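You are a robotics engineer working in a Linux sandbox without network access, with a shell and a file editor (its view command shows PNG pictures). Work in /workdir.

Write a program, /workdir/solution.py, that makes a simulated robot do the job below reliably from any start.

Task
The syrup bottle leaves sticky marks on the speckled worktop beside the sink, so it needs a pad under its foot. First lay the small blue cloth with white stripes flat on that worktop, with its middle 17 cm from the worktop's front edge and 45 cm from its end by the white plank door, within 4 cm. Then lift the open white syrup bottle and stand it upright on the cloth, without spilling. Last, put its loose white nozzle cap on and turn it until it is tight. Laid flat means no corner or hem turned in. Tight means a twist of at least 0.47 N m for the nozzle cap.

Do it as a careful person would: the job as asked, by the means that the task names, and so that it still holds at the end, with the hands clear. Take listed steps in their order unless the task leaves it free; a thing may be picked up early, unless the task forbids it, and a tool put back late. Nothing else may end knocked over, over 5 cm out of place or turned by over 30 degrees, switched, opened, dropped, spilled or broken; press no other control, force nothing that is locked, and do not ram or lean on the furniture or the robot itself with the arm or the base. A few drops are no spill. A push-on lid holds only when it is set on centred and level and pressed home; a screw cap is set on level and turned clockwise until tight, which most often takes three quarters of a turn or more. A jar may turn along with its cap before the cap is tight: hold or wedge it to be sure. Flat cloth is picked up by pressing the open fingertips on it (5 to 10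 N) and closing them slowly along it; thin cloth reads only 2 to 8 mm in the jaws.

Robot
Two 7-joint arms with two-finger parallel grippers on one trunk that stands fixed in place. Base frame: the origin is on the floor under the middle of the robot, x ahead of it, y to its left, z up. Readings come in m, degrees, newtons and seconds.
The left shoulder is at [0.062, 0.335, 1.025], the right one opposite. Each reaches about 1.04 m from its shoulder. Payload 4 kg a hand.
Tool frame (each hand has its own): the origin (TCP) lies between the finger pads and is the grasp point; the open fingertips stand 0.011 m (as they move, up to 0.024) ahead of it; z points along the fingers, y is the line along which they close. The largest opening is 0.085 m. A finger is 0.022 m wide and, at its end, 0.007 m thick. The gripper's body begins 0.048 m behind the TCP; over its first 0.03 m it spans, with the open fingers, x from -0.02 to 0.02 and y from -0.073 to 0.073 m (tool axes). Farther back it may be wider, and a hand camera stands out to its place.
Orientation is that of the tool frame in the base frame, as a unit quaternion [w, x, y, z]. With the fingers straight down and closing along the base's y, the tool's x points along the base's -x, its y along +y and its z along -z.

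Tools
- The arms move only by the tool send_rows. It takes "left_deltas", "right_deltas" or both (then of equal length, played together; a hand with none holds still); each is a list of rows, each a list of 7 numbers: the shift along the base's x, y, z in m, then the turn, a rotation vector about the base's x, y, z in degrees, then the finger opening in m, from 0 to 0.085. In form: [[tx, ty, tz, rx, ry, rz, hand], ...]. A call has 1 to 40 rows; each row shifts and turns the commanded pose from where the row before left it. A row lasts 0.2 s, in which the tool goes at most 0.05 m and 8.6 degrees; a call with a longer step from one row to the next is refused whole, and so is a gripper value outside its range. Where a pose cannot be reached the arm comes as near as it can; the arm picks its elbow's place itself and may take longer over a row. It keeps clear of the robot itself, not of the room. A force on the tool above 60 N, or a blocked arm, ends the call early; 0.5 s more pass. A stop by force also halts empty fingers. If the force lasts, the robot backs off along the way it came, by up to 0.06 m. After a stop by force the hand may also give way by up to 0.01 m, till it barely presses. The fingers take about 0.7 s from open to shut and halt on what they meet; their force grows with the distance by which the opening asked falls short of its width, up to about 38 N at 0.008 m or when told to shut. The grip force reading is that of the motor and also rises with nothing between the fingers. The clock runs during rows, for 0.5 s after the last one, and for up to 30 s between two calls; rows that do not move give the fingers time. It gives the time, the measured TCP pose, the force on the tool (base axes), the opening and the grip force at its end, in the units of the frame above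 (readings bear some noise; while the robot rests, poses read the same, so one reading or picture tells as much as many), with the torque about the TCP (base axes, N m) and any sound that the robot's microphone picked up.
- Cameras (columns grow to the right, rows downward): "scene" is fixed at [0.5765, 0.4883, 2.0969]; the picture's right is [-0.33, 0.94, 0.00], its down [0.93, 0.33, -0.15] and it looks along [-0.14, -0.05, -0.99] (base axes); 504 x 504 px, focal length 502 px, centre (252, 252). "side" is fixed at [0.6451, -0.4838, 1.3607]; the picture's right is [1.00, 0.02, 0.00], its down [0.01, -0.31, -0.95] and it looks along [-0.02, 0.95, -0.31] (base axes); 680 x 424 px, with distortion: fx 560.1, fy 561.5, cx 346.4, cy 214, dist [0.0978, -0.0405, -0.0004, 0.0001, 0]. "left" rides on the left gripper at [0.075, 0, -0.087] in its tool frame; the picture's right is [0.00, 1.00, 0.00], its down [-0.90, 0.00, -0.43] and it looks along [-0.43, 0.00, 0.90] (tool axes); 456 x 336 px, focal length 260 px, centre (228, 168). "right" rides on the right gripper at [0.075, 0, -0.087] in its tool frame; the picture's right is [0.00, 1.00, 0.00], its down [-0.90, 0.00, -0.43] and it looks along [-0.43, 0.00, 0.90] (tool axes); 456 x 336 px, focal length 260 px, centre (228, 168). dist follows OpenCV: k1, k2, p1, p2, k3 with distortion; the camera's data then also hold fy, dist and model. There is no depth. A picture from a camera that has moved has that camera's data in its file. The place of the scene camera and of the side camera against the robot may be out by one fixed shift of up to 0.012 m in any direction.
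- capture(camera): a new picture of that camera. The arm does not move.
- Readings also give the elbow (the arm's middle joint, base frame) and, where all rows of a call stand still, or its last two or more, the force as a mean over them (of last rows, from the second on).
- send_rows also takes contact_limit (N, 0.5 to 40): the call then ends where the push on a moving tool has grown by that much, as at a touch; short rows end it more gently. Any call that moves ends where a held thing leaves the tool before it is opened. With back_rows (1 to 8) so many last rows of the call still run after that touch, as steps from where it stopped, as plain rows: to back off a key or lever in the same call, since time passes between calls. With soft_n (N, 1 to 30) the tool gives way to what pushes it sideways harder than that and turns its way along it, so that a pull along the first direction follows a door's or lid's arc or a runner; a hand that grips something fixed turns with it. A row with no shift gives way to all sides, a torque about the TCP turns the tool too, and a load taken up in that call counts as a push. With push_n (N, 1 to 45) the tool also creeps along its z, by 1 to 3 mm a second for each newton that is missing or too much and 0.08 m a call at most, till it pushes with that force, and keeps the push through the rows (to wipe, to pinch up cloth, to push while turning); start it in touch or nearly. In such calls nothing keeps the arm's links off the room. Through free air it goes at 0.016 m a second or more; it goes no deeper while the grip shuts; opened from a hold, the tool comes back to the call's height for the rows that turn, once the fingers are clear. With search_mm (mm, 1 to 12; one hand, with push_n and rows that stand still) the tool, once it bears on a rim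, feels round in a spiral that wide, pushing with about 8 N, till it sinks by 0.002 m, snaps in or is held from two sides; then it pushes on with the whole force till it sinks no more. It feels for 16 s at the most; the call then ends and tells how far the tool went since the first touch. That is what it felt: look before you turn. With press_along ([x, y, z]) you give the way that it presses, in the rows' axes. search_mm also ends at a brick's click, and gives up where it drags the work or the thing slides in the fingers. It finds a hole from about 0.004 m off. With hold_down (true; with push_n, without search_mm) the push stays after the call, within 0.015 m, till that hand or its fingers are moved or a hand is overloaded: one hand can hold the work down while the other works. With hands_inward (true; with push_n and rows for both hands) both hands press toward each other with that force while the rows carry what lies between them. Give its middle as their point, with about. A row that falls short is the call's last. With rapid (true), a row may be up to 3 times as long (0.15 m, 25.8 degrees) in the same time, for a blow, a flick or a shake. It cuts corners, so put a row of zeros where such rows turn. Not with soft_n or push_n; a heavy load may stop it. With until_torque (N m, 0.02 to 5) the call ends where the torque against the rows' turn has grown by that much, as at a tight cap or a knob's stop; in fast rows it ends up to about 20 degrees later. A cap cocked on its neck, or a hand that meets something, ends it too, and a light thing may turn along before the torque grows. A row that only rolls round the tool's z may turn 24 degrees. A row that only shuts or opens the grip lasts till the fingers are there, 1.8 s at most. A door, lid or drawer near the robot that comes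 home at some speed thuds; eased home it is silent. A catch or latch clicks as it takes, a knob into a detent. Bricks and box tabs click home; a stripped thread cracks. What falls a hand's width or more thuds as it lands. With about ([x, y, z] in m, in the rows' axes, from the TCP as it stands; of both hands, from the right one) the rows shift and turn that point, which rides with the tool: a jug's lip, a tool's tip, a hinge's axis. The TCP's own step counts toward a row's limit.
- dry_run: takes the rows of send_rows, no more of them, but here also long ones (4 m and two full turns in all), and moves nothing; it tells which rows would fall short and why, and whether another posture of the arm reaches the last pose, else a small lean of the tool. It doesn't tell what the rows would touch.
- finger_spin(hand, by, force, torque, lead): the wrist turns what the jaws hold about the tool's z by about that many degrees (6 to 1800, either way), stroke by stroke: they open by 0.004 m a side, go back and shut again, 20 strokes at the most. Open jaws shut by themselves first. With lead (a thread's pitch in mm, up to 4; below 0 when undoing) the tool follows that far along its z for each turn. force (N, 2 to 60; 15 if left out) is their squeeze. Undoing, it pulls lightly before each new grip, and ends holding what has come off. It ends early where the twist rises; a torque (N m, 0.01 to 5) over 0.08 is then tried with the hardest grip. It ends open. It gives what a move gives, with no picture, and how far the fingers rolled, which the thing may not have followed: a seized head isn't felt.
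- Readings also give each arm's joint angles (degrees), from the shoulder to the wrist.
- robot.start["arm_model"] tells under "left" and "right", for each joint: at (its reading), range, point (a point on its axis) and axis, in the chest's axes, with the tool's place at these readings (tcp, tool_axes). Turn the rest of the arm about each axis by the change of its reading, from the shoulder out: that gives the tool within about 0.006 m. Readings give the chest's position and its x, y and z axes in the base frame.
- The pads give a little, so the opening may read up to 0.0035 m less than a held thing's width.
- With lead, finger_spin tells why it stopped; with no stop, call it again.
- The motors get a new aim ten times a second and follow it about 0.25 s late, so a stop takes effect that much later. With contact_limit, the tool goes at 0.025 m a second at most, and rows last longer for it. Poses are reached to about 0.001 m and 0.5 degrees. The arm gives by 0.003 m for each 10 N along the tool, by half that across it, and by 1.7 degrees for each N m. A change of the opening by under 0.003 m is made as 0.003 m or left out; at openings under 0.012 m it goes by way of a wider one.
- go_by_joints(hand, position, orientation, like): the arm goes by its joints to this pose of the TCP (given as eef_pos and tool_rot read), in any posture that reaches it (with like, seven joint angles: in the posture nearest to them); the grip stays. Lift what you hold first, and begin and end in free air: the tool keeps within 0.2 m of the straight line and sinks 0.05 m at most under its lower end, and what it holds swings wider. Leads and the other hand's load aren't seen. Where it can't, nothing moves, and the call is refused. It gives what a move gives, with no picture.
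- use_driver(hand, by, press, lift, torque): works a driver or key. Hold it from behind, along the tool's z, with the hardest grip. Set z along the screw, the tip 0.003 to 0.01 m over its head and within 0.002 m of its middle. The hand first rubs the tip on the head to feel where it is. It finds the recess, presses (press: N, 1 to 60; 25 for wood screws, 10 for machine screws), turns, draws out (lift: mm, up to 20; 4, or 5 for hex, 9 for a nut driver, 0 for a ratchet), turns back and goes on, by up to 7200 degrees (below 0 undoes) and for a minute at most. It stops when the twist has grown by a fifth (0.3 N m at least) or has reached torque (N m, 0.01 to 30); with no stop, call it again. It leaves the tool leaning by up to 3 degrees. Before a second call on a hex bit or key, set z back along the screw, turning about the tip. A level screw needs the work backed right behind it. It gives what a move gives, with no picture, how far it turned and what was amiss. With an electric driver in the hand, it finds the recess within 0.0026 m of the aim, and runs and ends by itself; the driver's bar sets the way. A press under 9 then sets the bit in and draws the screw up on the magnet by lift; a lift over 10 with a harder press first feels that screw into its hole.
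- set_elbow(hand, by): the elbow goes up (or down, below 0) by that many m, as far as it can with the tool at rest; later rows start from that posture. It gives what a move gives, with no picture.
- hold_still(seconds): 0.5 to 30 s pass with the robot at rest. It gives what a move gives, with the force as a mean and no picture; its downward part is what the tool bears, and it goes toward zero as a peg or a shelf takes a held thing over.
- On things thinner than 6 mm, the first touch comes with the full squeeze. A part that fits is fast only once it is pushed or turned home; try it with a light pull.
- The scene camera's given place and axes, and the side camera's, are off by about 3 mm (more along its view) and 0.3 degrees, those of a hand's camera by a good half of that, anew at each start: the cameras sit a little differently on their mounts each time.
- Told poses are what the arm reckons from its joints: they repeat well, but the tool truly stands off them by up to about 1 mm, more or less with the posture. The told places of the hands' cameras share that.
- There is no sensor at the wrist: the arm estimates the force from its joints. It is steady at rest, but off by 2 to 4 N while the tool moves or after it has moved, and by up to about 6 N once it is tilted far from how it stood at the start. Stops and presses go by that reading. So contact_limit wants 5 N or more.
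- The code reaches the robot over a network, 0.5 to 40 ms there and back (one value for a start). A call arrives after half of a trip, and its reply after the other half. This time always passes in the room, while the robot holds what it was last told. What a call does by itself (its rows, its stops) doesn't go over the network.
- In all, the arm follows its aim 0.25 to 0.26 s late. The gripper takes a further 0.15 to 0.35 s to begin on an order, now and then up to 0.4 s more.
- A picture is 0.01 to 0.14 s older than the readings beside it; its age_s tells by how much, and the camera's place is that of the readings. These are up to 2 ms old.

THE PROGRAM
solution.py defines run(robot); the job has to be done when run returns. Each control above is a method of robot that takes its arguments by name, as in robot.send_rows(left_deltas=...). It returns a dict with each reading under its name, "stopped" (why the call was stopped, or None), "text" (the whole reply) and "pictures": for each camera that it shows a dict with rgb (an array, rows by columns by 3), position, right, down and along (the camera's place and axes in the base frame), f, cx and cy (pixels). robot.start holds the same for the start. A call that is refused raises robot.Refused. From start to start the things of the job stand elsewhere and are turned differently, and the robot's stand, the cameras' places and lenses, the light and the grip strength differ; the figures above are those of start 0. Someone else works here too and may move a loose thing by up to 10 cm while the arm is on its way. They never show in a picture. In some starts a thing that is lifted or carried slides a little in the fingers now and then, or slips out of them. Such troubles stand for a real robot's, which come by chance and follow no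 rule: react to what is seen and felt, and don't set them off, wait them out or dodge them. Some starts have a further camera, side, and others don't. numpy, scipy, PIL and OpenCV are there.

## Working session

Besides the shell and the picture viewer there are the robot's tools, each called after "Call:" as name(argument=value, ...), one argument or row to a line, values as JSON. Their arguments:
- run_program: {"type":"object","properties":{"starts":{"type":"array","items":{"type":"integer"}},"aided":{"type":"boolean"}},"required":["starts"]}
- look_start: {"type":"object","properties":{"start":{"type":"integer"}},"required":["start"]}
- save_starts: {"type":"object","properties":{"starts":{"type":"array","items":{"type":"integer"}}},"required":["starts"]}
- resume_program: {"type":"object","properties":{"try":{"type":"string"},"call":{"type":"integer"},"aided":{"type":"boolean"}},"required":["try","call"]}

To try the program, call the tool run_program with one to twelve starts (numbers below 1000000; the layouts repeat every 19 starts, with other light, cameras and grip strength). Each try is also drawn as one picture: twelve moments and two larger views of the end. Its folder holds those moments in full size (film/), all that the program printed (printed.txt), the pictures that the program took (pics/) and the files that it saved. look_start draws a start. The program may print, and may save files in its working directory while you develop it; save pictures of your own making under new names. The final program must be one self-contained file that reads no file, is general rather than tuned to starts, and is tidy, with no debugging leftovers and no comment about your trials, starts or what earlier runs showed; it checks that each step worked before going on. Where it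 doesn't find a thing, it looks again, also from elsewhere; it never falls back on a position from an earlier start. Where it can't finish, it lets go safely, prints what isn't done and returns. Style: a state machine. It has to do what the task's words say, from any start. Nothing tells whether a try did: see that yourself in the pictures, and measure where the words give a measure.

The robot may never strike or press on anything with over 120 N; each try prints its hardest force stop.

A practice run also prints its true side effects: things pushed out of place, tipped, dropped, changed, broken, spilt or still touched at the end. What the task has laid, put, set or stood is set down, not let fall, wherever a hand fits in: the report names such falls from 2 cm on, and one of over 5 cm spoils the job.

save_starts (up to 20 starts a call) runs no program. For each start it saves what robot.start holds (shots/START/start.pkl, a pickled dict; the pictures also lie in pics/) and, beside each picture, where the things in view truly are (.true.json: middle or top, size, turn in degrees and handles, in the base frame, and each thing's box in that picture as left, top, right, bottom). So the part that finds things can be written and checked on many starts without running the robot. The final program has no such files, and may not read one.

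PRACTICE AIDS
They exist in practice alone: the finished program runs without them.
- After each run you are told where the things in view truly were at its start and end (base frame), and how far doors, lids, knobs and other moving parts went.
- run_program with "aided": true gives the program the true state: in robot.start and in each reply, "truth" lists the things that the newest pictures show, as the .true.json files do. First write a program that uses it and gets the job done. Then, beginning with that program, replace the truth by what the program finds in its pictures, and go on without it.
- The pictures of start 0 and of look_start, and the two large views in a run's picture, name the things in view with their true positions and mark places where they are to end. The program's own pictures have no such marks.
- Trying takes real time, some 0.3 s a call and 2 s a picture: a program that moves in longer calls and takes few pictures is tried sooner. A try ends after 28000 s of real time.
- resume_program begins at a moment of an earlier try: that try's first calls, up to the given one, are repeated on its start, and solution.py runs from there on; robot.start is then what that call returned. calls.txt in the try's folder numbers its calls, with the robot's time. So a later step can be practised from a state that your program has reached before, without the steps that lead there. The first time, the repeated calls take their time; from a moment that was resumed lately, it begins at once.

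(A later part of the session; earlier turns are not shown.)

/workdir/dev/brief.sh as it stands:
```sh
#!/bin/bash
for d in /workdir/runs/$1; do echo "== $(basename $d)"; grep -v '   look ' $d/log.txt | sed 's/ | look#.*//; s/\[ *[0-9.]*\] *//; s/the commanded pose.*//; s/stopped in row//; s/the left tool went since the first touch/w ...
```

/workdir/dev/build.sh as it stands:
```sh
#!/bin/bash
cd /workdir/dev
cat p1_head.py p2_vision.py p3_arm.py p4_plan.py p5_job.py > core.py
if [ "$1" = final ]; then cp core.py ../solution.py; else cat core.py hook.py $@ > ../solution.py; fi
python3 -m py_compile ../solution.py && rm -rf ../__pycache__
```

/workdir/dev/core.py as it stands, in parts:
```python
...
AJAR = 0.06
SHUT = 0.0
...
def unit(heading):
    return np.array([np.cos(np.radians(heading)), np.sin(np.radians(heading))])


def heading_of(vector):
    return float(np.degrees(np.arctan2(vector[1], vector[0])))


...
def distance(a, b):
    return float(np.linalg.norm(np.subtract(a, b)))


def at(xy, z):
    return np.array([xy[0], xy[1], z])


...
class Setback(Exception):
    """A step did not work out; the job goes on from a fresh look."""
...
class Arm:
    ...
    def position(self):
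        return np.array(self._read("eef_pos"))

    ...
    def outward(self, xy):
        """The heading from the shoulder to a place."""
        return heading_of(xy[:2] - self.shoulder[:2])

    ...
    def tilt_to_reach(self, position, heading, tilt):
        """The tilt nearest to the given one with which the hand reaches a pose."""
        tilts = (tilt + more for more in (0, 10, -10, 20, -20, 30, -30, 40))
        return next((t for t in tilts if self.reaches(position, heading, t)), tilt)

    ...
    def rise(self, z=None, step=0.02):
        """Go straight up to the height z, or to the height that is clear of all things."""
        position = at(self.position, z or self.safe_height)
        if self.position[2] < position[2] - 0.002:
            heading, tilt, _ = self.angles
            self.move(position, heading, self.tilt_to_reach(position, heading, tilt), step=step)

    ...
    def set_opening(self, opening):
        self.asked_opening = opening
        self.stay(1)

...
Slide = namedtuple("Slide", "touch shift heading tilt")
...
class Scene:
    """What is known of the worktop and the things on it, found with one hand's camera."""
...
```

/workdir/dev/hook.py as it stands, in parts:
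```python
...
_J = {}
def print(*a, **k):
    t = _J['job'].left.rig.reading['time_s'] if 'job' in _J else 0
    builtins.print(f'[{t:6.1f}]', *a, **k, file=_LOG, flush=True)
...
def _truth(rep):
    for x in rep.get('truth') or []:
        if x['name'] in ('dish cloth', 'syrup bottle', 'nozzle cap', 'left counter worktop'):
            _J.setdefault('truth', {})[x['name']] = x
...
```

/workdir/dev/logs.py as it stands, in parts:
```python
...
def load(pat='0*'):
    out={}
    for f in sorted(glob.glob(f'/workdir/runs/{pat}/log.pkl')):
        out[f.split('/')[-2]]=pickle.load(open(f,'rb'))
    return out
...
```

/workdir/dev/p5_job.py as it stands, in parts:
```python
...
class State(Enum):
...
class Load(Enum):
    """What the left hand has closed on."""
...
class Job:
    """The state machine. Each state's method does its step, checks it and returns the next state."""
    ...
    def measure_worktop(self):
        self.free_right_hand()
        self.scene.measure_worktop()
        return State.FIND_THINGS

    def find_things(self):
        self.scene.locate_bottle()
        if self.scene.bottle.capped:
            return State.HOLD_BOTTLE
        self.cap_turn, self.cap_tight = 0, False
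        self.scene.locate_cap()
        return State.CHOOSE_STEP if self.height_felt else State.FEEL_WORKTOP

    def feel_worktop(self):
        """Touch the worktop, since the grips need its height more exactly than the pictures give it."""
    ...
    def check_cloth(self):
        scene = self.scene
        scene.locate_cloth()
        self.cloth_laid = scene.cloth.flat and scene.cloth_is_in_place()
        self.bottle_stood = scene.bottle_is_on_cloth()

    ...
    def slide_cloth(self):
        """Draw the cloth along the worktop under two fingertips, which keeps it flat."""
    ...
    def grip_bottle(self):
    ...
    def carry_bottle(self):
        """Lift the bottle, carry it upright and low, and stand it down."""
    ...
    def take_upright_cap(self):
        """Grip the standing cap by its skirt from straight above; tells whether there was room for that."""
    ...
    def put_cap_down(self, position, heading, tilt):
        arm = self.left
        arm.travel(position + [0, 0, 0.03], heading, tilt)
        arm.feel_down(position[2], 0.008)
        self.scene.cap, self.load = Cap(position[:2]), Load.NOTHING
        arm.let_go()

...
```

Call:
run_program(
  starts=[200,201,202,203,204,205,206,207,208,209,210,211],
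)

```text
start 200: the program ran to its end; ended at 212 s after 119 calls; force stops 0; side effects: none; picture: runs/028_start200/film.png
truly, at the start (base frame, m): dish cloth middle [0.703, 0.347, 0.911], its own corners [[0.641, 0.415, 0.913], [0.639, 0.29, 0.912], [0.763, 0.282, 0.911], [0.765, 0.407, 0.912]], 100% lying open; left counter worktop top [0.638, 0.468, 0.91], turned -90.0 degrees; syrup bottle middle [0.512, 0.603, 0.983], turned -8.0 degrees; nozzle cap middle [0.48, 0.21, 0.94], turned 90.0 degrees; tap spout middle [0.8, -0.179, 1.182], turned to 0.0 degrees (shut 0.0, open 60.0)
truly, at the end (base frame, m): dish cloth middle [0.494, 0.373, 0.911], its own corners [[0.431, 0.44, 0.913], [0.429, 0.315, 0.912], [0.553, 0.307, 0.911], [0.556, 0.432, 0.912]], 100% lying open; left counter worktop top [0.638, 0.468, 0.91], turned -90.0 degrees; syrup bottle middle [0.494, 0.38, 0.984], turned 59.0 degrees; nozzle cap middle [0.494, 0.38, 1.07], turned 97.0 degrees; tap spout middle [0.8, -0.179, 1.182], turned to 0.0 degrees (shut 0.0, open 60.0)
truly, parts that move: tap spout turns from 0 (shut) to 60 (open) degrees: 0 at the start, 0 to 0 on the way, 0 at the end; fridge switch rocker turns from -7 (shut) to 7 (open) degrees: 7 at the start, 7 to 7 on the way, 7 at the end

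start 201: the program ran to its end; ended at 202 s after 118 calls; force stops 0; side effects: none; picture: runs/028_start201/film.png
truly, at the start (base frame, m): dish cloth middle [0.754, 0.347, 0.911], its own corners [[0.691, 0.415, 0.913], [0.689, 0.29, 0.912], [0.813, 0.281, 0.911], [0.816, 0.407, 0.912]], 100% lying open; left counter worktop top [0.688, 0.468, 0.91], turned -90.0 degrees; syrup bottle middle [0.562, 0.62, 0.983], turned -78.0 degrees; nozzle cap middle [0.53, 0.21, 0.94], turned 90.0 degrees; light switch rocker middle [0.357, 0.935, 1.243], turned to 7.0 degrees (shut -7.0, open 7.0)
truly, at the end (base frame, m): dish cloth middle [0.546, 0.372, 0.911], its own corners [[0.484, 0.439, 0.913], [0.481, 0.314, 0.912], [0.606, 0.306, 0.911], [0.608, 0.431, 0.912]], 100% lying open; left counter worktop top [0.688, 0.468, 0.91], turned -90.0 degrees; syrup bottle middle [0.547, 0.367, 0.984], turned -133.0 degrees; nozzle cap middle [0.547, 0.367, 1.07], turned 88.0 degrees
truly, parts that move: light switch rocker turns from -7 (shut) to 7 (open) degrees: 7 at the start, 7 to 7 on the way, 7 at the end; second light switch rocker turns from -7 (shut) to 7 (open) degrees: 7 at the start, 7 to 7 on the way, 7 at the end; fridge switch rocker turns from -7 (shut) to 7 (open) degrees: 7 at the start, 7 to 7 on the way, 7 at the end

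start 202: the program ran to its end; ended at 243 s after 147 calls; force stops 0; side effects: none; picture: runs/028_start202/film.png
truly, at the start (base frame, m): dish cloth middle [0.703, 0.397, 0.911], its own corners [[0.641, 0.465, 0.913], [0.638, 0.34, 0.912], [0.763, 0.332, 0.911], [0.765, 0.457, 0.912]], 100% lying open; left counter worktop top [0.638, 0.518, 0.91], turned -90.0 degrees; syrup bottle middle [0.56, 0.611, 0.983], turned -149.0 degrees; nozzle cap middle [0.48, 0.26, 0.94], turned 90.0 degrees; tap spout middle [0.8, -0.129, 1.182], turned to 0.0 degrees (shut 0.0, open 60.0)
truly, at the end (base frame, m): dish cloth middle [0.497, 0.424, 0.911], its own corners [[0.435, 0.492, 0.913], [0.431, 0.367, 0.912], [0.556, 0.357, 0.911], [0.559, 0.483, 0.912]], 100% lying open; left counter worktop top [0.638, 0.518, 0.91], turned -90.0 degrees; syrup bottle middle [0.499, 0.422, 0.984], turned -132.0 degrees; nozzle cap middle [0.499, 0.422, 1.07], turned 88.0 degrees; tap spout middle [0.8, -0.129, 1.182], turned to 0.0 degrees (shut 0.0, open 60.0); sponge middle [0.42, -0.49, 0.926]
truly, parts that move: tap spout turns from 0 (shut) to 60 (open) degrees: 0 at the start, 0 to 0 on the way, 0 at the end

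start 203: the program ran to its end; ended at 208 s after 117 calls; force stops 0; side effects: none; picture: runs/028_start203/film.png
truly, at the start (base frame, m): dish cloth middle [0.704, 0.397, 0.911], its own corners [[0.641, 0.465, 0.913], [0.639, 0.34, 0.912], [0.763, 0.331, 0.911], [0.766, 0.457, 0.912]], 100% lying open; left counter worktop top [0.638, 0.518, 0.91], turned -90.0 degrees; syrup bottle middle [0.481, 0.534, 0.983], turned -43.0 degrees; nozzle cap middle [0.48, 0.26, 0.94], turned 90.0 degrees; tap spout middle [0.8, -0.129, 1.182], turned to 0.0 degrees (shut 0.0, open 60.0)
truly, at the end (base frame, m): dish cloth middle [0.498, 0.421, 0.911], its own corners [[0.435, 0.488, 0.913], [0.433, 0.363, 0.912], [0.557, 0.355, 0.911], [0.56, 0.48, 0.912]], 100% lying open; left counter worktop top [0.638, 0.518, 0.91], turned -90.0 degrees; syrup bottle middle [0.5, 0.419, 0.984], turned -123.0 degrees; nozzle cap middle [0.5, 0.419, 1.07], turned 81.0 degrees; tap spout middle [0.8, -0.129, 1.182], turned to 0.0 degrees (shut 0.0, open 60.0); sponge middle [0.42, -0.49, 0.926]
truly, parts that move: tap spout turns from 0 (shut) to 60 (open) degrees: 0 at the start, 0 to 0 on the way, 0 at the end

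start 204: the program ran to its end; ended at 237 s after 144 calls; force stops 0; side effects: none; picture: runs/028_start204/film.png
truly, at the start (base frame, m): dish cloth middle [0.703, 0.347, 0.911], its own corners [[0.641, 0.415, 0.913], [0.639, 0.29, 0.912], [0.763, 0.282, 0.911], [0.765, 0.407, 0.912]], 100% lying open; left counter worktop top [0.638, 0.468, 0.91], turned -90.0 degrees; syrup bottle middle [0.653, 0.513, 0.983], turned -143.0 degrees; nozzle cap middle [0.48, 0.21, 0.94], turned 90.0 degrees
truly, at the end (base frame, m): dish cloth middle [0.495, 0.371, 0.911], its own corners [[0.433, 0.439, 0.913], [0.429, 0.314, 0.912], [0.554, 0.305, 0.911], [0.557, 0.43, 0.912]], 100% lying open; left counter worktop top [0.638, 0.468, 0.91], turned -90.0 degrees; syrup bottle middle [0.495, 0.37, 0.984], turned -131.0 degrees; nozzle cap middle [0.495, 0.37, 1.07], turned 91.0 degrees; tap spout middle [0.8, -0.179, 1.182], turned to 0.0 degrees (shut 0.0, open 60.0)
truly, parts that move: second light switch rocker turns from -7 (shut) to 7 (open) degrees: 7 at the start, 7 to 7 on the way, 7 at the end; light switch rocker turns from -7 (shut) to 7 (open) degrees: 7 at the start, 7 to 7 on the way, 7 at the end; tap spout turns from 0 (shut) to 60 (open) degrees: 0 at the start, 0 to 0 on the way, 0 at the end

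start 205: the program ran to its end; ended at 231 s after 117 calls; force stops 0; side effects: none; picture: runs/028_start205/film.png
truly, at the start (base frame, m): dish cloth middle [0.754, 0.447, 0.911], its own corners [[0.691, 0.515, 0.913], [0.689, 0.39, 0.912], [0.813, 0.381, 0.911], [0.816, 0.507, 0.912]], 100% lying open; left counter worktop top [0.688, 0.568, 0.91], turned -90.0 degrees; syrup bottle middle [0.527, 0.683, 0.983], turned -60.0 degrees; nozzle cap middle [0.53, 0.31, 0.94], turned 90.0 degrees; tap spout middle [0.85, -0.079, 1.182], turned to 0.0 degrees (shut 0.0, open 60.0)
truly, at the end (base frame, m): dish cloth middle [0.544, 0.471, 0.911], its own corners [[0.484, 0.54, 0.913], [0.477, 0.415, 0.912], [0.601, 0.403, 0.911], [0.608, 0.528, 0.912]], 100% lying open; left counter worktop top [0.688, 0.568, 0.91], turned -90.0 degrees; syrup bottle middle [0.548, 0.467, 0.984], turned -119.0 degrees; nozzle cap middle [0.548, 0.467, 1.07], turned 89.0 degrees; sponge middle [0.47, -0.44, 0.926]
truly, parts that move: tap spout turns from 0 (shut) to 60 (open) degrees: 0 at the start, 0 to 0 on the way, 0 at the end; second light switch rocker turns from -7 (shut) to 7 (open) degrees: 7 at the start, 7 to 7 on the way, 7 at the end; light switch rocker turns from -7 (shut) to 7 (open) degrees: 7 at the start, 7 to 7 on the way, 7 at the end; fridge switch rocker turns from -7 (shut) to 7 (open) degrees: 7 at the start, 7 to 7 on the way, 7 at the end

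start 206: the program ran to its end; ended at 212 s after 119 calls; force stops 0; side effects: none; picture: runs/028_start206/film.png
truly, at the start (base frame, m): dish cloth middle [0.704, 0.347, 0.911], its own corners [[0.641, 0.415, 0.913], [0.639, 0.29, 0.912], [0.763, 0.281, 0.911], [0.766, 0.407, 0.912]], 100% lying open; left counter worktop top [0.638, 0.468, 0.91], turned -90.0 degrees; syrup bottle middle [0.552, 0.544, 0.983], turned 30.0 degrees; nozzle cap middle [0.48, 0.21, 0.94], turned 90.0 degrees; tap spout middle [0.8, -0.179, 1.182], turned to 0.0 degrees (shut 0.0, open 60.0)
truly, at the end (base frame, m): dish cloth middle [0.499, 0.368, 0.911], its own corners [[0.435, 0.435, 0.913], [0.435, 0.31, 0.912], [0.559, 0.303, 0.911], [0.56, 0.429, 0.912]], 100% lying open; left counter worktop top [0.638, 0.468, 0.91], turned -90.0 degrees; syrup bottle middle [0.502, 0.371, 0.984], turned 56.0 degrees; nozzle cap middle [0.502, 0.371, 1.07], turned 95.0 degrees; tap spout middle [0.8, -0.179, 1.182], turned to 0.0 degrees (shut 0.0, open 60.0)
truly, parts that move: tap spout turns from 0 (shut) to 60 (open) degrees: 0 at the start, 0 to 0 on the way, 0 at the end; fridge switch rocker turns from -7 (shut) to 7 (open) degrees: 7 at the start, 7 to 7 on the way, 7 at the end

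start 207: the program ran to its end; ended at 212 s after 119 calls; force stops 0; side effects: none; picture: runs/028_start207/film.png
truly, at the start (base frame, m): dish cloth middle [0.703, 0.347, 0.911], its own corners [[0.641, 0.415, 0.913], [0.639, 0.29, 0.912], [0.763, 0.282, 0.911], [0.765, 0.407, 0.912]], 100% lying open; left counter worktop top [0.638, 0.468, 0.91], turned -90.0 degrees; syrup bottle middle [0.644, 0.506, 0.983], turned -43.0 degrees; nozzle cap middle [0.48, 0.21, 0.94], turned 90.0 degrees
truly, at the end (base frame, m): dish cloth middle [0.494, 0.372, 0.911], its own corners [[0.431, 0.439, 0.913], [0.429, 0.314, 0.912], [0.554, 0.306, 0.911], [0.555, 0.432, 0.912]], 100% lying open; left counter worktop top [0.638, 0.468, 0.91], turned -90.0 degrees; syrup bottle middle [0.493, 0.374, 0.984], turned -119.0 degrees; nozzle cap middle [0.493, 0.375, 1.07], turned 96.0 degrees; tap spout middle [0.8, -0.179, 1.182], turned to 0.0 degrees (shut 0.0, open 60.0)
truly, parts that move: tap spout turns from 0 (shut) to 60 (open) degrees: 0 at the start, 0 to 0 on the way, 0 at the end; fridge switch rocker turns from -7 (shut) to 7 (open) degrees: 7 at the start, 7 to 7 on the way, 7 at the end

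start 208: the program ran to its end; ended at 213 s after 119 calls; force stops 0; side effects: none; picture: runs/028_start208/film.png
truly, at the start (base frame, m): dish cloth middle [0.754, 0.447, 0.911], its own corners [[0.691, 0.515, 0.913], [0.689, 0.39, 0.912], [0.813, 0.381, 0.911], [0.816, 0.507, 0.912]], 100% lying open; left counter worktop top [0.688, 0.568, 0.91], turned -90.0 degrees; syrup bottle middle [0.587, 0.564, 0.983], turned -25.0 degrees; nozzle cap middle [0.53, 0.31, 0.94], turned 90.0 degrees; tap spout middle [0.85, -0.079, 1.182], turned to 0.0 degrees (shut 0.0, open 60.0)
truly, at the end (base frame, m): dish cloth middle [0.534, 0.462, 0.911], its own corners [[0.472, 0.529, 0.913], [0.469, 0.404, 0.912], [0.594, 0.396, 0.911], [0.596, 0.522, 0.912]], 100% lying open; left counter worktop top [0.688, 0.568, 0.91], turned -90.0 degrees; syrup bottle middle [0.534, 0.457, 0.984], turned 57.0 degrees; nozzle cap middle [0.534, 0.457, 1.07], turned 98.0 degrees; sponge middle [0.47, -0.44, 0.926]
truly, parts that move: tap spout turns from 0 (shut) to 60 (open) degrees: 0 at the start, 0 to 0 on the way, 0 at the end; second light switch rocker turns from -7 (shut) to 7 (open) degrees: 7 at the start, 7 to 7 on the way, 7 at the end; light switch rocker turns from -7 (shut) to 7 (open) degrees: 7 at the start, 7 to 7 on the way, 7 at the end

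start 209: the program ran to its end; ended at 224 s after 120 calls; force stops 0; side effects: none; picture: runs/028_start209/film.png
truly, at the start (base frame, m): dish cloth middle [0.754, 0.447, 0.911], its own corners [[0.691, 0.515, 0.913], [0.689, 0.39, 0.912], [0.813, 0.381, 0.911], [0.816, 0.507, 0.912]], 100% lying open; left counter worktop top [0.688, 0.568, 0.91], turned -90.0 degrees; syrup bottle middle [0.631, 0.625, 0.983], turned -29.0 degrees; nozzle cap middle [0.53, 0.31, 0.94], turned 90.0 degrees
truly, at the end (base frame, m): dish cloth middle [0.547, 0.474, 0.911], its own corners [[0.485, 0.541, 0.913], [0.482, 0.416, 0.912], [0.606, 0.408, 0.911], [0.609, 0.533, 0.912]], 100% lying open; left counter worktop top [0.688, 0.568, 0.91], turned -90.0 degrees; syrup bottle middle [0.549, 0.472, 0.984], turned 54.0 degrees; nozzle cap middle [0.549, 0.472, 1.07], turned 85.0 degrees; sponge middle [0.47, -0.44, 0.926]
truly, parts that move: second light switch rocker turns from -7 (shut) to 7 (open) degrees: 7 at the start, 7 to 7 on the way, 7 at the end; light switch rocker turns from -7 (shut) to 7 (open) degrees: 7 at the start, 7 to 7 on the way, 7 at the end; fridge switch rocker turns from -7 (shut) to 7 (open) degrees: 7 at the start, 7 to 7 on the way, 7 at the end

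start 210: the program ran to its end; ended at 212 s after 118 calls; force stops 0; side effects: none; picture: runs/028_start210/film.png
truly, at the start (base frame, m): dish cloth middle [0.653, 0.397, 0.911], its own corners [[0.591, 0.465, 0.913], [0.588, 0.34, 0.912], [0.713, 0.332, 0.911], [0.715, 0.457, 0.912]], 100% lying open; left counter worktop top [0.588, 0.518, 0.91], turned -90.0 degrees; syrup bottle middle [0.455, 0.571, 0.983], turned -73.0 degrees; nozzle cap middle [0.43, 0.26, 0.94], turned 90.0 degrees; tap spout middle [0.75, -0.129, 1.182], turned to 0.0 degrees (shut 0.0, open 60.0); plug middle [0.822, 0.061, 0.926], turned -90.0 degrees
truly, at the end (base frame, m): dish cloth middle [0.447, 0.419, 0.911], its own corners [[0.385, 0.486, 0.913], [0.382, 0.361, 0.912], [0.507, 0.353, 0.911], [0.509, 0.478, 0.912]], 100% lying open; left counter worktop top [0.588, 0.518, 0.91], turned -90.0 degrees; syrup bottle middle [0.449, 0.419, 0.984], turned -125.0 degrees; nozzle cap middle [0.448, 0.419, 1.07], turned 97.0 degrees; tap spout middle [0.75, -0.129, 1.182], turned to 0.0 degrees (shut 0.0, open 60.0); sponge middle [0.37, -0.49, 0.926]
truly, parts that move: tap spout turns from 0 (shut) to 60 (open) degrees: 0 at the start, 0 to 0 on the way, 0 at the end

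start 211: the program ran to its end; ended at 217 s after 123 calls; force stops 0; side effects: none; picture: runs/028_start211/film.png
truly, at the start (base frame, m): dish cloth middle [0.704, 0.447, 0.911], its own corners [[0.641, 0.515, 0.913], [0.639, 0.39, 0.912], [0.763, 0.381, 0.911], [0.766, 0.507, 0.912]], 100% lying open; left counter worktop top [0.638, 0.568, 0.91], turned -90.0 degrees; syrup bottle middle [0.636, 0.721, 0.983], turned 110.0 degrees; nozzle cap middle [0.48, 0.31, 0.94], turned 90.0 degrees; tap spout middle [0.8, -0.079, 1.182], turned to 0.0 degrees (shut 0.0, open 60.0)
truly, at the end (base frame, m): dish cloth middle [0.499, 0.47, 0.911], its own corners [[0.436, 0.537, 0.911], [0.434, 0.412, 0.912], [0.559, 0.404, 0.911], [0.561, 0.529, 0.911]], 100% lying open; left counter worktop top [0.638, 0.568, 0.91], turned -90.0 degrees; syrup bottle middle [0.498, 0.472, 0.984], turned 52.0 degrees; nozzle cap middle [0.498, 0.472, 1.07], turned 89.0 degrees; sponge middle [0.42, -0.44, 0.926]; tap spout middle [0.8, -0.079, 1.182], turned to 0.0 degrees (shut 0.0, open 60.0)
truly, parts that move: tap spout turns from 0 (shut) to 60 (open) degrees: 0 at the start, 0 to 0 on the way, 0 at the end; second light switch rocker turns from -7 (shut) to 7 (open) degrees: 7 at the start, 7 to 7 on the way, 7 at the end; light switch rocker turns from -7 (shut) to 7 (open) degrees: 7 at the start, 7 to 7 on the way, 7 at the end; fridge switch rocker turns from -7 (shut) to 7 (open) degrees: 7 at the start, 7 to 7 on the way, 7 at the end
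```

```bash
cd /workdir/dev && ./brief.sh '028*' 110 | sed 's/MEAS;FIND;FEEL;//; s/LET_GO;FINAL_CHECK;//; s/5 (left hand): it sank and bears again, or is held from two sides; //g'
```

```text
== 028_start200
t 18.6;CH;SLIDE_CLOTH;t 0.4;CH;GRIP_B;CARRY_B;t 0.8;CHECK_B;GRIP_CAP;HOLD_B;FEEL_RIM;t 12.7;SET_CAP_ON;t -0.1; [went: [0.0016, -0.0008, -0.0127],  ;TIGHTEN; [332.0, 4, rose];twist 0.69 in 2;The job is done.;goal [0.497 0.373] err [-0.0018  0.0006  0.    ];
== 028_start201
t 15.9;CH;SLIDE_CLOTH;t -0.0;CH;GRIP_B;CARRY_B;t -0.3;CHECK_B;GRIP_CAP;HOLD_B; [ 5 (right hand): the held thing left the tool; ;FEEL_RIM;t 13.2;SET_CAP_ON;t 0.0; [went: [0.0016, 0.0007, -0.0129],  ;TIGHTEN; [328.0, 4, rose];twist 0.69 in 2;The job is done.;goal [0.5462 0.3682] err [ 0.0006 -0.0017  0.    ];
== 028_start202
t 20.3;CH;SLIDE_CLOTH;t 0.7;CH;GRIP_B;CARRY_B; [ 5 (left hand): the held thing left the tool; ;CARRY_B: the left hand did not get through:  5 (left hand): the held thing left the tool; ;RECOVER;FIND;CH;GRIP_B;CARRY_B;t 4.5;CHECK_B;GRIP_CAP;HOLD_B;FEEL_RIM;t 12.6;SET_CAP_ON;t -0.2; [went: [0.0021, 0.0002, -0.0127],  ;TIGHTEN; [322.0, 4, rose];twist 0.71 in 7;The job is done.;goal [0.497 0.421] err [ 0.0002 -0.001   0.    ];
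== 028_start203
t 21.5;CH;SLIDE_CLOTH;t 0.5;CH;GRIP_B;CARRY_B;t -0.0;CHECK_B;GRIP_CAP;HOLD_B;FEEL_RIM;t 12.9;SET_CAP_ON;t -12.8;TIGHTEN; [332.0, 4, rose];twist 0.66 in 2;The job is done.;goal [0.497 0.421] err [0.0003 0.0002 0.    ];
== 028_start204
t 21.8;CH;SLIDE_CLOTH;t 0.3;CH;GRIP_B;CARRY_B; [ 5 (left hand): the held thing left the tool; ;CARRY_B: the left hand did not get through:  5 (left hand): the held thing left the tool; ;RECOVER;FIND;CH;GRIP_B;CARRY_B;t 0.7;CHECK_B;GRIP_CAP;HOLD_B;FEEL_RIM;t 13.1;SET_CAP_ON;t 0.1; [went: [0.0008, 0.0023, -0.0127],  ;TIGHTEN; [332.0, 4, rose];twist 0.68 in 3;The job is done.;goal [0.497 0.373] err [-0.0013  0.001   0.    ];
== 028_start205
t 22.0;CH;SLIDE_CLOTH;t -0.0;CH;GRIP_B;CARRY_B;t 0.0;CHECK_B;GRIP_CAP;HOLD_B;FEEL_RIM;t 13.0;SET_CAP_ON;t -0.3; [went: [0.0012, -0.0031, -0.0003]];TIGHTEN; [351.0, 5, rose];twist 0.79 in 2;The job is done.;goal [0.549 0.469] err [-0.0011 -0.0004  0.    ];
== 028_start206
t 22.7;CH;SLIDE_CLOTH;t 0.2;CH;GRIP_B;CARRY_B;t 0.6;CHECK_B;GRIP_CAP;HOLD_B;FEEL_RIM;t 13.0;SET_CAP_ON;t -0.1; [went: [0.0021, 0.0018, -0.013],  ;TIGHTEN; [332.0, 4, rose];twist 0.71 in 3;The job is done.;goal [0.497 0.369] err [0.0013 0.0019 0.    ];
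== 028_start207
t 17.7;CH;SLIDE_CLOTH;t 0.2;CH;GRIP_B;CARRY_B;t 0.6;CHECK_B;GRIP_CAP;HOLD_B;FEEL_RIM;t 12.7;SET_CAP_ON;t -0.2; [went: [0.0011, 0.0014, -0.013],  ;TIGHTEN; [332.0, 4, rose];twist 0.72 in 2;The job is done.;goal [0.497 0.373] err [-0.0016  0.0016  0.    ];
== 028_start208
t 18.5;CH;SLIDE_CLOTH;t 0.2;CH;GRIP_B;CARRY_B;t 0.2;CHECK_B;GRIP_CAP;HOLD_B;FEEL_RIM;t 12.7;SET_CAP_ON;t 0.0; [went: [0.0011, 0.0017, -0.0129],  ;TIGHTEN; [322.0, 4, rose];twist 0.68 in 2;The job is done.;goal [0.547 0.469] err [-0.001  -0.0015  0.    ];
== 028_start209
t 19.0;CH;SLIDE_CLOTH;t 0.6;CH;GRIP_B;CARRY_B;t -0.9;CHECK_B;GRIP_CAP;HOLD_B;FEEL_RIM;t 12.7;SET_CAP_ON;t -12.6;TIGHTEN; [343.0, 5, rose];twist 0.71 in 6;The job is done.;goal [0.549 0.473] err [-0.0012 -0.0005  0.    ];
== 028_start210
t 19.7;CH;SLIDE_CLOTH;t 0.3;CH;GRIP_B;CARRY_B;t -0.4;CHECK_B;GRIP_CAP;HOLD_B;FEEL_RIM;t 8.6;SET_CAP_ON;t -13.4;TIGHTEN; [333.0, 5, rose];twist 0.75 in 2;The job is done.;goal [0.447 0.421] err [ 0.0001 -0.0001  0.    ];
== 028_start211
t 18.9;CH;SLIDE_CLOTH;t 0.4;CH;GRIP_B;CARRY_B;t 0.3;CHECK_B;GRIP_CAP;HOLD_B;FEEL_RIM;t 13.1;SET_CAP_ON;t 0.0; [went: [0.0005, 0.0003, -0.0129],  ;TIGHTEN; [322.0, 4, rose];twist 0.73 in 7;The job is done.;goal [0.497 0.469] err [0.0009 0.0009 0.    ];
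```

View /workdir/runs/028_start208/film.png

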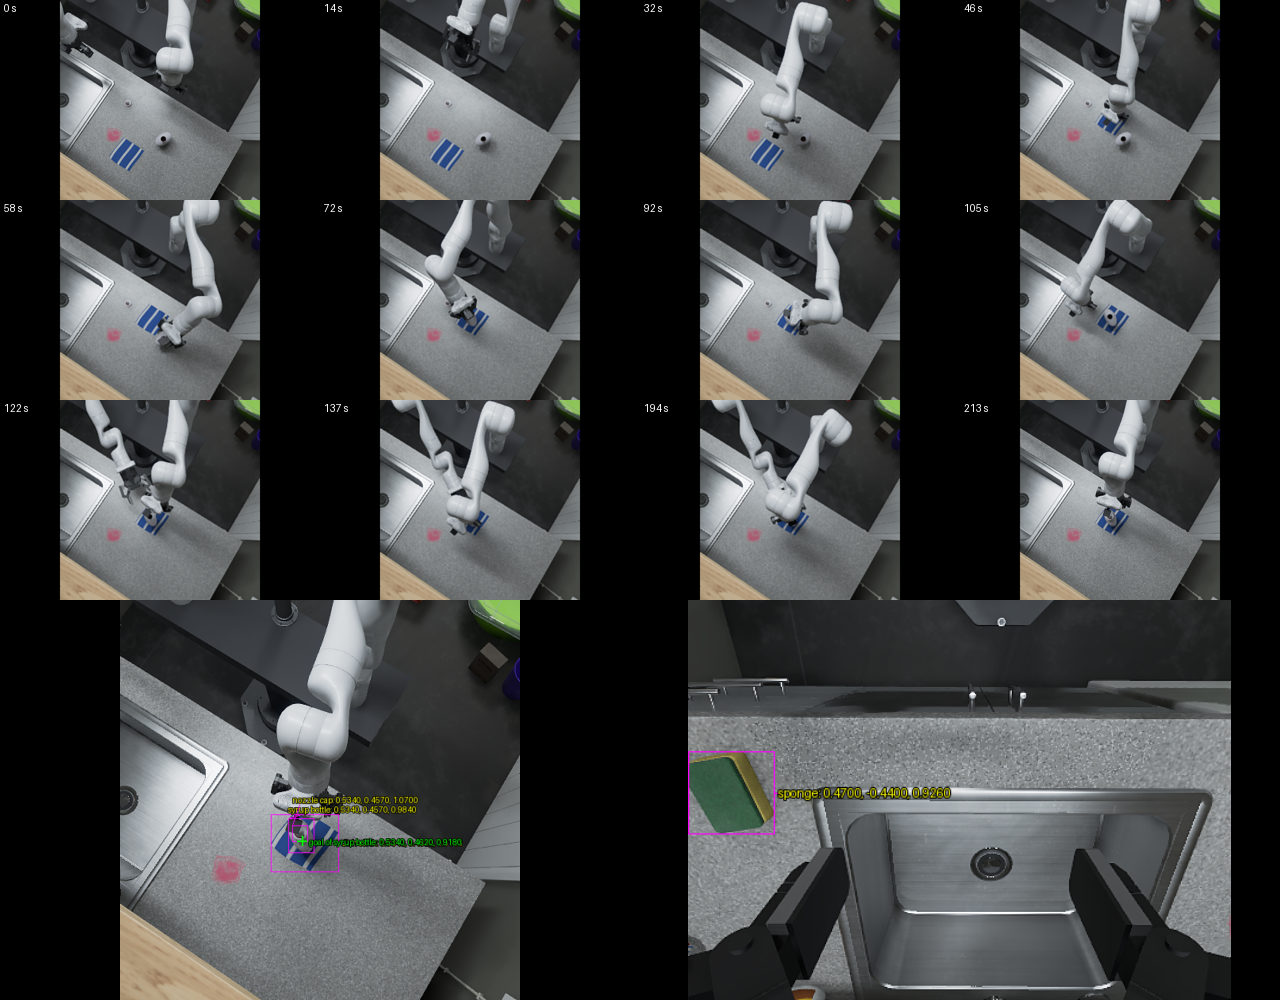

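View /workdir/start0/pics/000_scene.png

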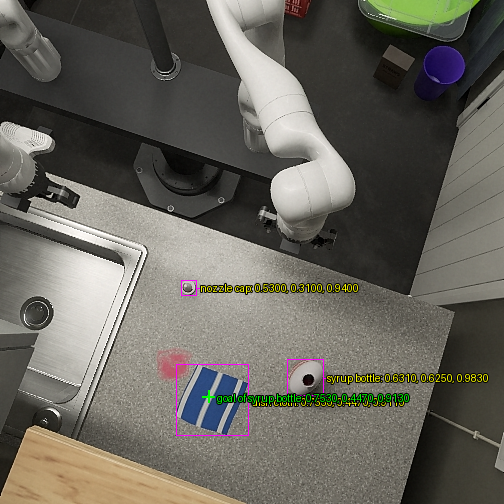

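```bash
cd /workdir && ls shots/0 shots/0/pics 2>/dev/null | head -20; python3 - <<'EOF'
import json,glob
f=sorted(glob.glob('/workdir/shots/0/**/*scene*.true.json',recursive=True))[0]
d=json.load(open(f))
for x in (d if isinstance(d,list) else d.get('things',d)):
    if any(k in json.dumps(x) for k in ('worktop','cloth','goal')): print(json.dumps(x)[:600])
EOF
```

```text
shots/0:
pics
start.pkl

shots/0/pics:
000_left.json
000_left.png
000_left.true.json
000_right.json
000_right.png
000_right.true.json
000_scene.json
000_scene.png
000_scene.true.json
000_side.json
000_side.png
000_side.true.json
{"name": "dish cloth", "centre": [0.753, 0.447, 0.911], "corners": [[0.688, 0.39, 0.912], [0.813, 0.382, 0.911], [0.815, 0.507, 0.912], [0.691, 0.515, 0.913]], "top_z": 0.913, "own_corners": [[0.691, 0.515, 0.913], [0.688, 0.39, 0.912], [0.813, 0.382, 0.911], [0.815, 0.507, 0.912]], "lies_open": 1.0, "box": [176, 364, 248, 435]}
{"name": "left counter worktop", "top": [0.688, 0.568, 0.91], "size": [0.696, 0.596], "yaw": -90.0}
```

```bash
cd /workdir/dev && cat > x_faults.py <<'EOF'

# ======== fault injection (development only)
LAYOUT = {(0.512,0.603):10,(0.562,0.62):11,(0.56,0.611):12,(0.481,0.534):13,(0.653,0.513):14,(0.527,0.683):15,(0.552,0.544):16,(0.644,0.506):17,(0.587,0.564):18,(0.631,0.625):0,(0.455,0.571):1,(0.636,0.721):2,(0.483,0.594):7,(0.51,0.546):8}
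def once_after(cls, name, fn, when=lambda: True, times=1):
    f = getattr(cls, name); left = [times]
    def g(self, *a, **k):
        r = f(self, *a, **k)
        if left[0] > 0 and when():
            left[0] -= 1; print('INJECT after', name); r2 = fn(r)
            if r2 is not None: return r2
        return r
    setattr(cls, name, g)
def st(*names): return lambda: _J.get('state') in names
def shift(job, what, d):
    def fn(r):
        t = getattr(job.scene, what); setattr(job.scene, what, t._replace(middle=t.middle + np.array(d)))
    return fn
def prelude(job, cap=None, bottle=None, cloth=None):
    s = job.scene
    job.measure_worktop(); job.find_things(); job.feel_worktop(); job.check_cloth()
    if cap is not None:
        p = cap(s); job.take_upright_cap(); job.put_cap_down(at(p, job.floor + job.CAP_HANG), job.left.outward(p), 0)
    if bottle is not None:
        job.bottle_aside = bottle(s); job.grip_bottle(); job.carry_bottle(); job.bottle_aside = None
    if cloth is not None:
        d = np.array(cloth); touch = s.cloth.middle + 0.033 * unit(heading_of(d)); h = job.left.outward(touch)
        job.slide = Slide(touch, d, h, job.left.tilt_to_reach(at(touch + d, job.floor + 0.1), h, 0)); job.slide_cloth()
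    job.left.rise(1.2); job.scene = Scene(job.left); job.height_felt = False; job.left.safe_height = 1.2
    print('PRELUDE DONE')
def drop(job):
    def fn(r):
        job.left.set_opening(0.05); job.left.set_opening(SHUT); raise Setback('injected slip')
    return fn
def run(robot):
    _truth(robot.start)
    job = _J['job'] = Job(robot)
    c = _J['truth']['syrup bottle']['centre'][:2]
    lay = LAYOUT[min(LAYOUT, key=lambda k: distance(k, c))]
    try:
        SCENARIO[lay](job)
        job.run()
    except Exception: print(traceback.format_exc()); raise
    finally: pickle.dump(_DATA, open('log.pkl', 'wb'))
EOF
cat > x_set1.py <<'EOF'
def moved_all(job):
    once_after(Job, 'choose_slide', shift(job, 'cloth', (0.04, -0.045)))
    once_after(Scene, 'locate_bottle', shift(job, 'bottle', (0.012, 0.012)), st('grip_bottle'))
    once_after(Scene, 'look_down', shift(job, 'cap', (0.04, -0.05)), lambda: _J['state'] == 'grip_cap' and job.left.position[2] < 1.05)
def moved_at_hold(job):
    once_after(Scene, 'locate_bottle', shift(job, 'bottle', (0.01, -0.008)), st('hold_bottle'))
def loose_cap(job):
    def fn(r):
        job.left.set_opening(AJAR); job.load = Load.NOTHING; raise Setback('injected')
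    once_after(Job, 'set_cap_on', fn)
SCENARIO = {
 10: moved_all,
 11: moved_at_hold,
 12: lambda job: prelude(job, cap=lambda s: s.cap.middle + [0.04, 0.09]),
 13: lambda job: prelude(job, bottle=lambda s: s.bottle.middle + [0.05, -0.085]),
 14: loose_cap,
 15: lambda job: once_after(Job, 'tighten', lambda r: State.UNDO_CAP),
 16: lambda job: once_after(Job, 'feel_rim', drop(job)),
 17: lambda job: once_after(Job, 'hold_bottle', drop(job)),
 0: lambda job: prelude(job, cloth=(0.09, -0.03)),
}
EOF
./build.sh x_faults.py x_set1.py
```

```text
(no output)
```

Call:
run_program(
  starts=[10,11,12,13,14,15,16,17,0],
  aided=true,
)

```text
start 10: the program ran to its end; ended at 270 s after 177 calls; force stops 0; side effects: none; picture: runs/029_start10/film.png
truly, at the start (base frame, m): dish cloth middle [0.703, 0.347, 0.911], its own corners [[0.641, 0.415, 0.913], [0.639, 0.29, 0.912], [0.763, 0.282, 0.911], [0.765, 0.407, 0.912]], 100% lying open; left counter worktop top [0.638, 0.468, 0.91], turned -90.0 degrees; syrup bottle middle [0.512, 0.603, 0.983], turned -8.0 degrees; nozzle cap middle [0.48, 0.21, 0.94], turned 90.0 degrees
truly, at the end (base frame, m): dish cloth middle [0.499, 0.372, 0.911], its own corners [[0.437, 0.44, 0.913], [0.434, 0.315, 0.912], [0.559, 0.307, 0.911], [0.561, 0.432, 0.912]], 100% lying open; left counter worktop top [0.638, 0.468, 0.91], turned -90.0 degrees; syrup bottle middle [0.498, 0.369, 0.984], turned 49.0 degrees; nozzle cap middle [0.498, 0.369, 1.07], turned 91.0 degrees
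truly, parts that move: second light switch rocker turns from -7 (shut) to 7 (open) degrees: 7 at the start, 7 to 7 on the way, 7 at the end; light switch rocker turns from -7 (shut) to 7 (open) degrees: 7 at the start, 7 to 7 on the way, 7 at the end; fridge switch rocker turns from -7 (shut) to 7 (open) degrees: 7 at the start, 7 to 7 on the way, 7 at the end

start 11: the program ran to its end; ended at 324 s after 211 calls; force stops 0; side effects: none; picture: runs/029_start11/film.png
truly, at the start (base frame, m): dish cloth middle [0.753, 0.347, 0.911], its own corners [[0.691, 0.415, 0.913], [0.689, 0.29, 0.912], [0.813, 0.282, 0.911], [0.815, 0.407, 0.912]], 100% lying open; left counter worktop top [0.688, 0.468, 0.91], turned -90.0 degrees; syrup bottle middle [0.562, 0.62, 0.983], turned -78.0 degrees; nozzle cap middle [0.53, 0.21, 0.94], turned 90.0 degrees; tap spout middle [0.85, -0.179, 1.182], turned to 0.0 degrees (shut 0.0, open 60.0)
truly, at the end (base frame, m): dish cloth middle [0.547, 0.372, 0.911], its own corners [[0.484, 0.439, 0.913], [0.482, 0.314, 0.912], [0.607, 0.307, 0.911], [0.608, 0.432, 0.912]], 100% lying open; left counter worktop top [0.688, 0.468, 0.91], turned -90.0 degrees; syrup bottle middle [0.547, 0.369, 0.984], turned -136.0 degrees; nozzle cap middle [0.547, 0.369, 1.07], turned 84.0 degrees
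truly, parts that move: tap spout turns from 0 (shut) to 60 (open) degrees: 0 at the start, 0 to 0 on the way, 0 at the end

start 12: the program ran to its end; ended at 305 s after 190 calls; force stops 0; side effects: none; picture: runs/029_start12/film.png
truly, at the start (base frame, m): dish cloth middle [0.704, 0.397, 0.911], its own corners [[0.641, 0.465, 0.913], [0.639, 0.34, 0.912], [0.763, 0.331, 0.911], [0.766, 0.457, 0.912]], 100% lying open; left counter worktop top [0.638, 0.518, 0.91], turned -90.0 degrees; syrup bottle middle [0.56, 0.611, 0.983], turned -149.0 degrees; nozzle cap middle [0.48, 0.26, 0.94], turned 90.0 degrees; tap spout middle [0.8, -0.129, 1.182], turned to 0.0 degrees (shut 0.0, open 60.0)
truly, at the end (base frame, m): dish cloth middle [0.497, 0.421, 0.911], its own corners [[0.435, 0.488, 0.913], [0.432, 0.363, 0.912], [0.557, 0.355, 0.911], [0.559, 0.481, 0.912]], 100% lying open; left counter worktop top [0.638, 0.518, 0.91], turned -90.0 degrees; syrup bottle middle [0.5, 0.422, 0.984], turned -125.0 degrees; nozzle cap middle [0.5, 0.422, 1.07], turned 94.0 degrees; sponge middle [0.42, -0.49, 0.926]
truly, parts that move: tap spout turns from 0 (shut) to 60 (open) degrees: 0 at the start, 0 to 0 on the way, 0 at the end; second light switch rocker turns from -7 (shut) to 7 (open) degrees: 7 at the start, 7 to 7 on the way, 7 at the end; light switch rocker turns from -7 (shut) to 7 (open) degrees: 7 at the start, 7 to 7 on the way, 7 at the end

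start 13: the program ran to its end; ended at 310 s after 184 calls; force stops 0; side effects: none; picture: runs/029_start13/film.png
truly, at the start (base frame, m): dish cloth middle [0.704, 0.397, 0.911], its own corners [[0.641, 0.465, 0.913], [0.639, 0.34, 0.912], [0.763, 0.331, 0.911], [0.766, 0.457, 0.912]], 100% lying open; left counter worktop top [0.638, 0.518, 0.91], turned -90.0 degrees; syrup bottle middle [0.481, 0.534, 0.983], turned -43.0 degrees; nozzle cap middle [0.48, 0.26, 0.94], turned 90.0 degrees
truly, at the end (base frame, m): dish cloth middle [0.496, 0.419, 0.911], its own corners [[0.436, 0.488, 0.913], [0.43, 0.363, 0.912], [0.554, 0.352, 0.911], [0.56, 0.477, 0.912]], 100% lying open; left counter worktop top [0.638, 0.518, 0.91], turned -90.0 degrees; syrup bottle middle [0.494, 0.42, 0.984], turned -124.0 degrees; nozzle cap middle [0.494, 0.42, 1.07], turned 92.0 degrees; tap spout middle [0.8, -0.129, 1.182], turned to 0.0 degrees (shut 0.0, open 60.0); sponge middle [0.42, -0.49, 0.926]
truly, parts that move: tap spout turns from 0 (shut) to 60 (open) degrees: 0 at the start, 0 to 0 on the way, 0 at the end; fridge switch rocker turns from -7 (shut) to 7 (open) degrees: 7 at the start, 7 to 7 on the way, 7 at the end

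start 14: the program ran to its end; ended at 244 s after 138 calls; force stops 0; side effects: none; picture: runs/029_start14/film.png
truly, at the start (base frame, m): dish cloth middle [0.704, 0.347, 0.911], its own corners [[0.641, 0.415, 0.913], [0.639, 0.29, 0.912], [0.763, 0.281, 0.911], [0.766, 0.407, 0.912]], 100% lying open; left counter worktop top [0.638, 0.468, 0.91], turned -90.0 degrees; syrup bottle middle [0.653, 0.513, 0.983], turned -143.0 degrees; nozzle cap middle [0.48, 0.21, 0.94], turned 90.0 degrees
truly, at the end (base frame, m): dish cloth middle [0.494, 0.374, 0.911], its own corners [[0.431, 0.441, 0.913], [0.429, 0.315, 0.912], [0.554, 0.308, 0.911], [0.555, 0.433, 0.912]], 100% lying open; left counter worktop top [0.638, 0.468, 0.91], turned -90.0 degrees; syrup bottle middle [0.496, 0.371, 0.984], turned -124.0 degrees; nozzle cap middle [0.496, 0.37, 1.07], turned 92.0 degrees; tap spout middle [0.8, -0.179, 1.182], turned to 0.0 degrees (shut 0.0, open 60.0)
truly, parts that move: tap spout turns from 0 (shut) to 60 (open) degrees: 0 at the start, 0 to 0 on the way, 0 at the end; second light switch rocker turns from -7 (shut) to 7 (open) degrees: 7 at the start, 7 to 7 on the way, 7 at the end; light switch rocker turns from -7 (shut) to 7 (open) degrees: 7 at the start, 7 to 7 on the way, 7 at the end; fridge switch rocker turns from -7 (shut) to 7 (open) degrees: 7 at the start, 7 to 7 on the way, 7 at the end

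start 15: the program ran to its end; ended at 269 s after 150 calls; force stops 0; side effects: syrup strawberry/cap is still touched; picture: runs/029_start15/film.png
truly, at the start (base frame, m): dish cloth middle [0.754, 0.447, 0.911], its own corners [[0.691, 0.515, 0.913], [0.689, 0.39, 0.912], [0.813, 0.381, 0.911], [0.816, 0.507, 0.912]], 100% lying open; left counter worktop top [0.688, 0.568, 0.91], turned -90.0 degrees; syrup bottle middle [0.527, 0.683, 0.983], turned -60.0 degrees; nozzle cap middle [0.53, 0.31, 0.94], turned 90.0 degrees; tap spout middle [0.85, -0.079, 1.182], turned to 0.0 degrees (shut 0.0, open 60.0)
truly, at the end (base frame, m): dish cloth middle [0.548, 0.471, 0.911], its own corners [[0.486, 0.538, 0.913], [0.483, 0.413, 0.912], [0.607, 0.404, 0.911], [0.61, 0.53, 0.912]], 100% lying open; left counter worktop top [0.688, 0.568, 0.91], turned -90.0 degrees; syrup bottle middle [0.546, 0.468, 0.984], turned -126.0 degrees; nozzle cap middle [0.526, 0.445, 1.146], turned 153.0 degrees; sponge middle [0.47, -0.44, 0.926]
truly, parts that move: tap spout turns from 0 (shut) to 60 (open) degrees: 0 at the start, 0 to 0 on the way, 0 at the end; second light switch rocker turns from -7 (shut) to 7 (open) degrees: 7 at the start, 7 to 7 on the way, 7 at the end; light switch rocker turns from -7 (shut) to 7 (open) degrees: 7 at the start, 7 to 7 on the way, 7 at the end; fridge switch rocker turns from -7 (shut) to 7 (open) degrees: 7 at the start, 7 to 7 on the way, 7 at the end

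start 16: the program ran to its end; ended at 383 s after 240 calls; force stops 0; side effects: none; picture: runs/029_start16/film.png
truly, at the start (base frame, m): dish cloth middle [0.704, 0.347, 0.911], its own corners [[0.641, 0.415, 0.913], [0.639, 0.29, 0.912], [0.763, 0.281, 0.911], [0.766, 0.407, 0.912]], 100% lying open; left counter worktop top [0.638, 0.468, 0.91], turned -90.0 degrees; syrup bottle middle [0.552, 0.544, 0.983], turned 30.0 degrees; nozzle cap middle [0.48, 0.21, 0.94], turned 90.0 degrees
truly, at the end (base frame, m): dish cloth middle [0.498, 0.372, 0.911], its own corners [[0.435, 0.439, 0.913], [0.433, 0.314, 0.912], [0.558, 0.306, 0.911], [0.56, 0.431, 0.912]], 100% lying open; left counter worktop top [0.638, 0.468, 0.91], turned -90.0 degrees; syrup bottle middle [0.499, 0.372, 0.984], turned 46.0 degrees; nozzle cap middle [0.499, 0.372, 1.07], turned -75.0 degrees; tap spout middle [0.8, -0.179, 1.182], turned to 0.0 degrees (shut 0.0, open 60.0)
truly, parts that move: tap spout turns from 0 (shut) to 60 (open) degrees: 0 at the start, 0 to 0 on the way, 0 at the end; second light switch rocker turns from -7 (shut) to 7 (open) degrees: 7 at the start, 7 to 7 on the way, 7 at the end; light switch rocker turns from -7 (shut) to 7 (open) degrees: 7 at the start, 7 to 7 on the way, 7 at the end; fridge switch rocker turns from -7 (shut) to 7 (open) degrees: 7 at the start, 7 to 7 on the way, 7 at the end

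start 17: the program ran to its end; ended at 397 s after 247 calls; force stops 0; side effects: none; picture: runs/029_start17/film.png
truly, at the start (base frame, m): dish cloth middle [0.703, 0.347, 0.911], its own corners [[0.641, 0.415, 0.913], [0.639, 0.29, 0.912], [0.763, 0.282, 0.911], [0.765, 0.407, 0.912]], 100% lying open; left counter worktop top [0.638, 0.468, 0.91], turned -90.0 degrees; syrup bottle middle [0.644, 0.506, 0.983], turned -43.0 degrees; nozzle cap middle [0.48, 0.21, 0.94], turned 90.0 degrees; tap spout middle [0.8, -0.179, 1.182], turned to 0.0 degrees (shut 0.0, open 60.0)
truly, at the end (base frame, m): dish cloth middle [0.493, 0.369, 0.911], its own corners [[0.431, 0.437, 0.913], [0.428, 0.312, 0.912], [0.552, 0.303, 0.911], [0.555, 0.428, 0.912]], 100% lying open; left counter worktop top [0.638, 0.468, 0.91], turned -90.0 degrees; syrup bottle middle [0.494, 0.367, 0.984], turned -123.0 degrees; nozzle cap middle [0.495, 0.367, 1.07], turned 162.0 degrees; tap spout middle [0.8, -0.179, 1.182], turned to 0.0 degrees (shut 0.0, open 60.0)
truly, parts that move: tap spout turns from 0 (shut) to 60 (open) degrees: 0 at the start, 0 to 0 on the way, 0 at the end

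start 0: the program ran to its end; ended at 269 s after 154 calls; force stops 0; side effects: none; picture: runs/029_start0/film.png
truly, at the start (base frame, m): dish cloth middle [0.753, 0.447, 0.911], its own corners [[0.691, 0.515, 0.913], [0.688, 0.39, 0.912], [0.813, 0.382, 0.911], [0.815, 0.507, 0.912]], 100% lying open; left counter worktop top [0.688, 0.568, 0.91], turned -90.0 degrees; syrup bottle middle [0.631, 0.625, 0.983], turned -29.0 degrees; nozzle cap middle [0.53, 0.31, 0.94], turned 90.0 degrees; tap spout middle [0.85, -0.079, 1.182], turned to 0.0 degrees (shut 0.0, open 60.0)
truly, at the end (base frame, m): dish cloth middle [0.549, 0.474, 0.911], its own corners [[0.489, 0.543, 0.913], [0.483, 0.419, 0.912], [0.607, 0.407, 0.911], [0.613, 0.532, 0.912]], 100% lying open; left counter worktop top [0.688, 0.568, 0.91], turned -90.0 degrees; syrup bottle middle [0.548, 0.474, 0.984], turned -131.0 degrees; nozzle cap middle [0.548, 0.474, 1.07], turned 88.0 degrees; sponge middle [0.47, -0.44, 0.926]
truly, parts that move: tap spout turns from 0 (shut) to 60 (open) degrees: 0 at the start, 0 to 0 on the way, 0 at the end; second light switch rocker turns from -7 (shut) to 7 (open) degrees: 7 at the start, 7 to 7 on the way, 7 at the end; light switch rocker turns from -7 (shut) to 7 (open) degrees: 7 at the start, 7 to 7 on the way, 7 at the end; fridge switch rocker turns from -7 (shut) to 7 (open) degrees: 7 at the start, 7 to 7 on the way, 7 at the end
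```

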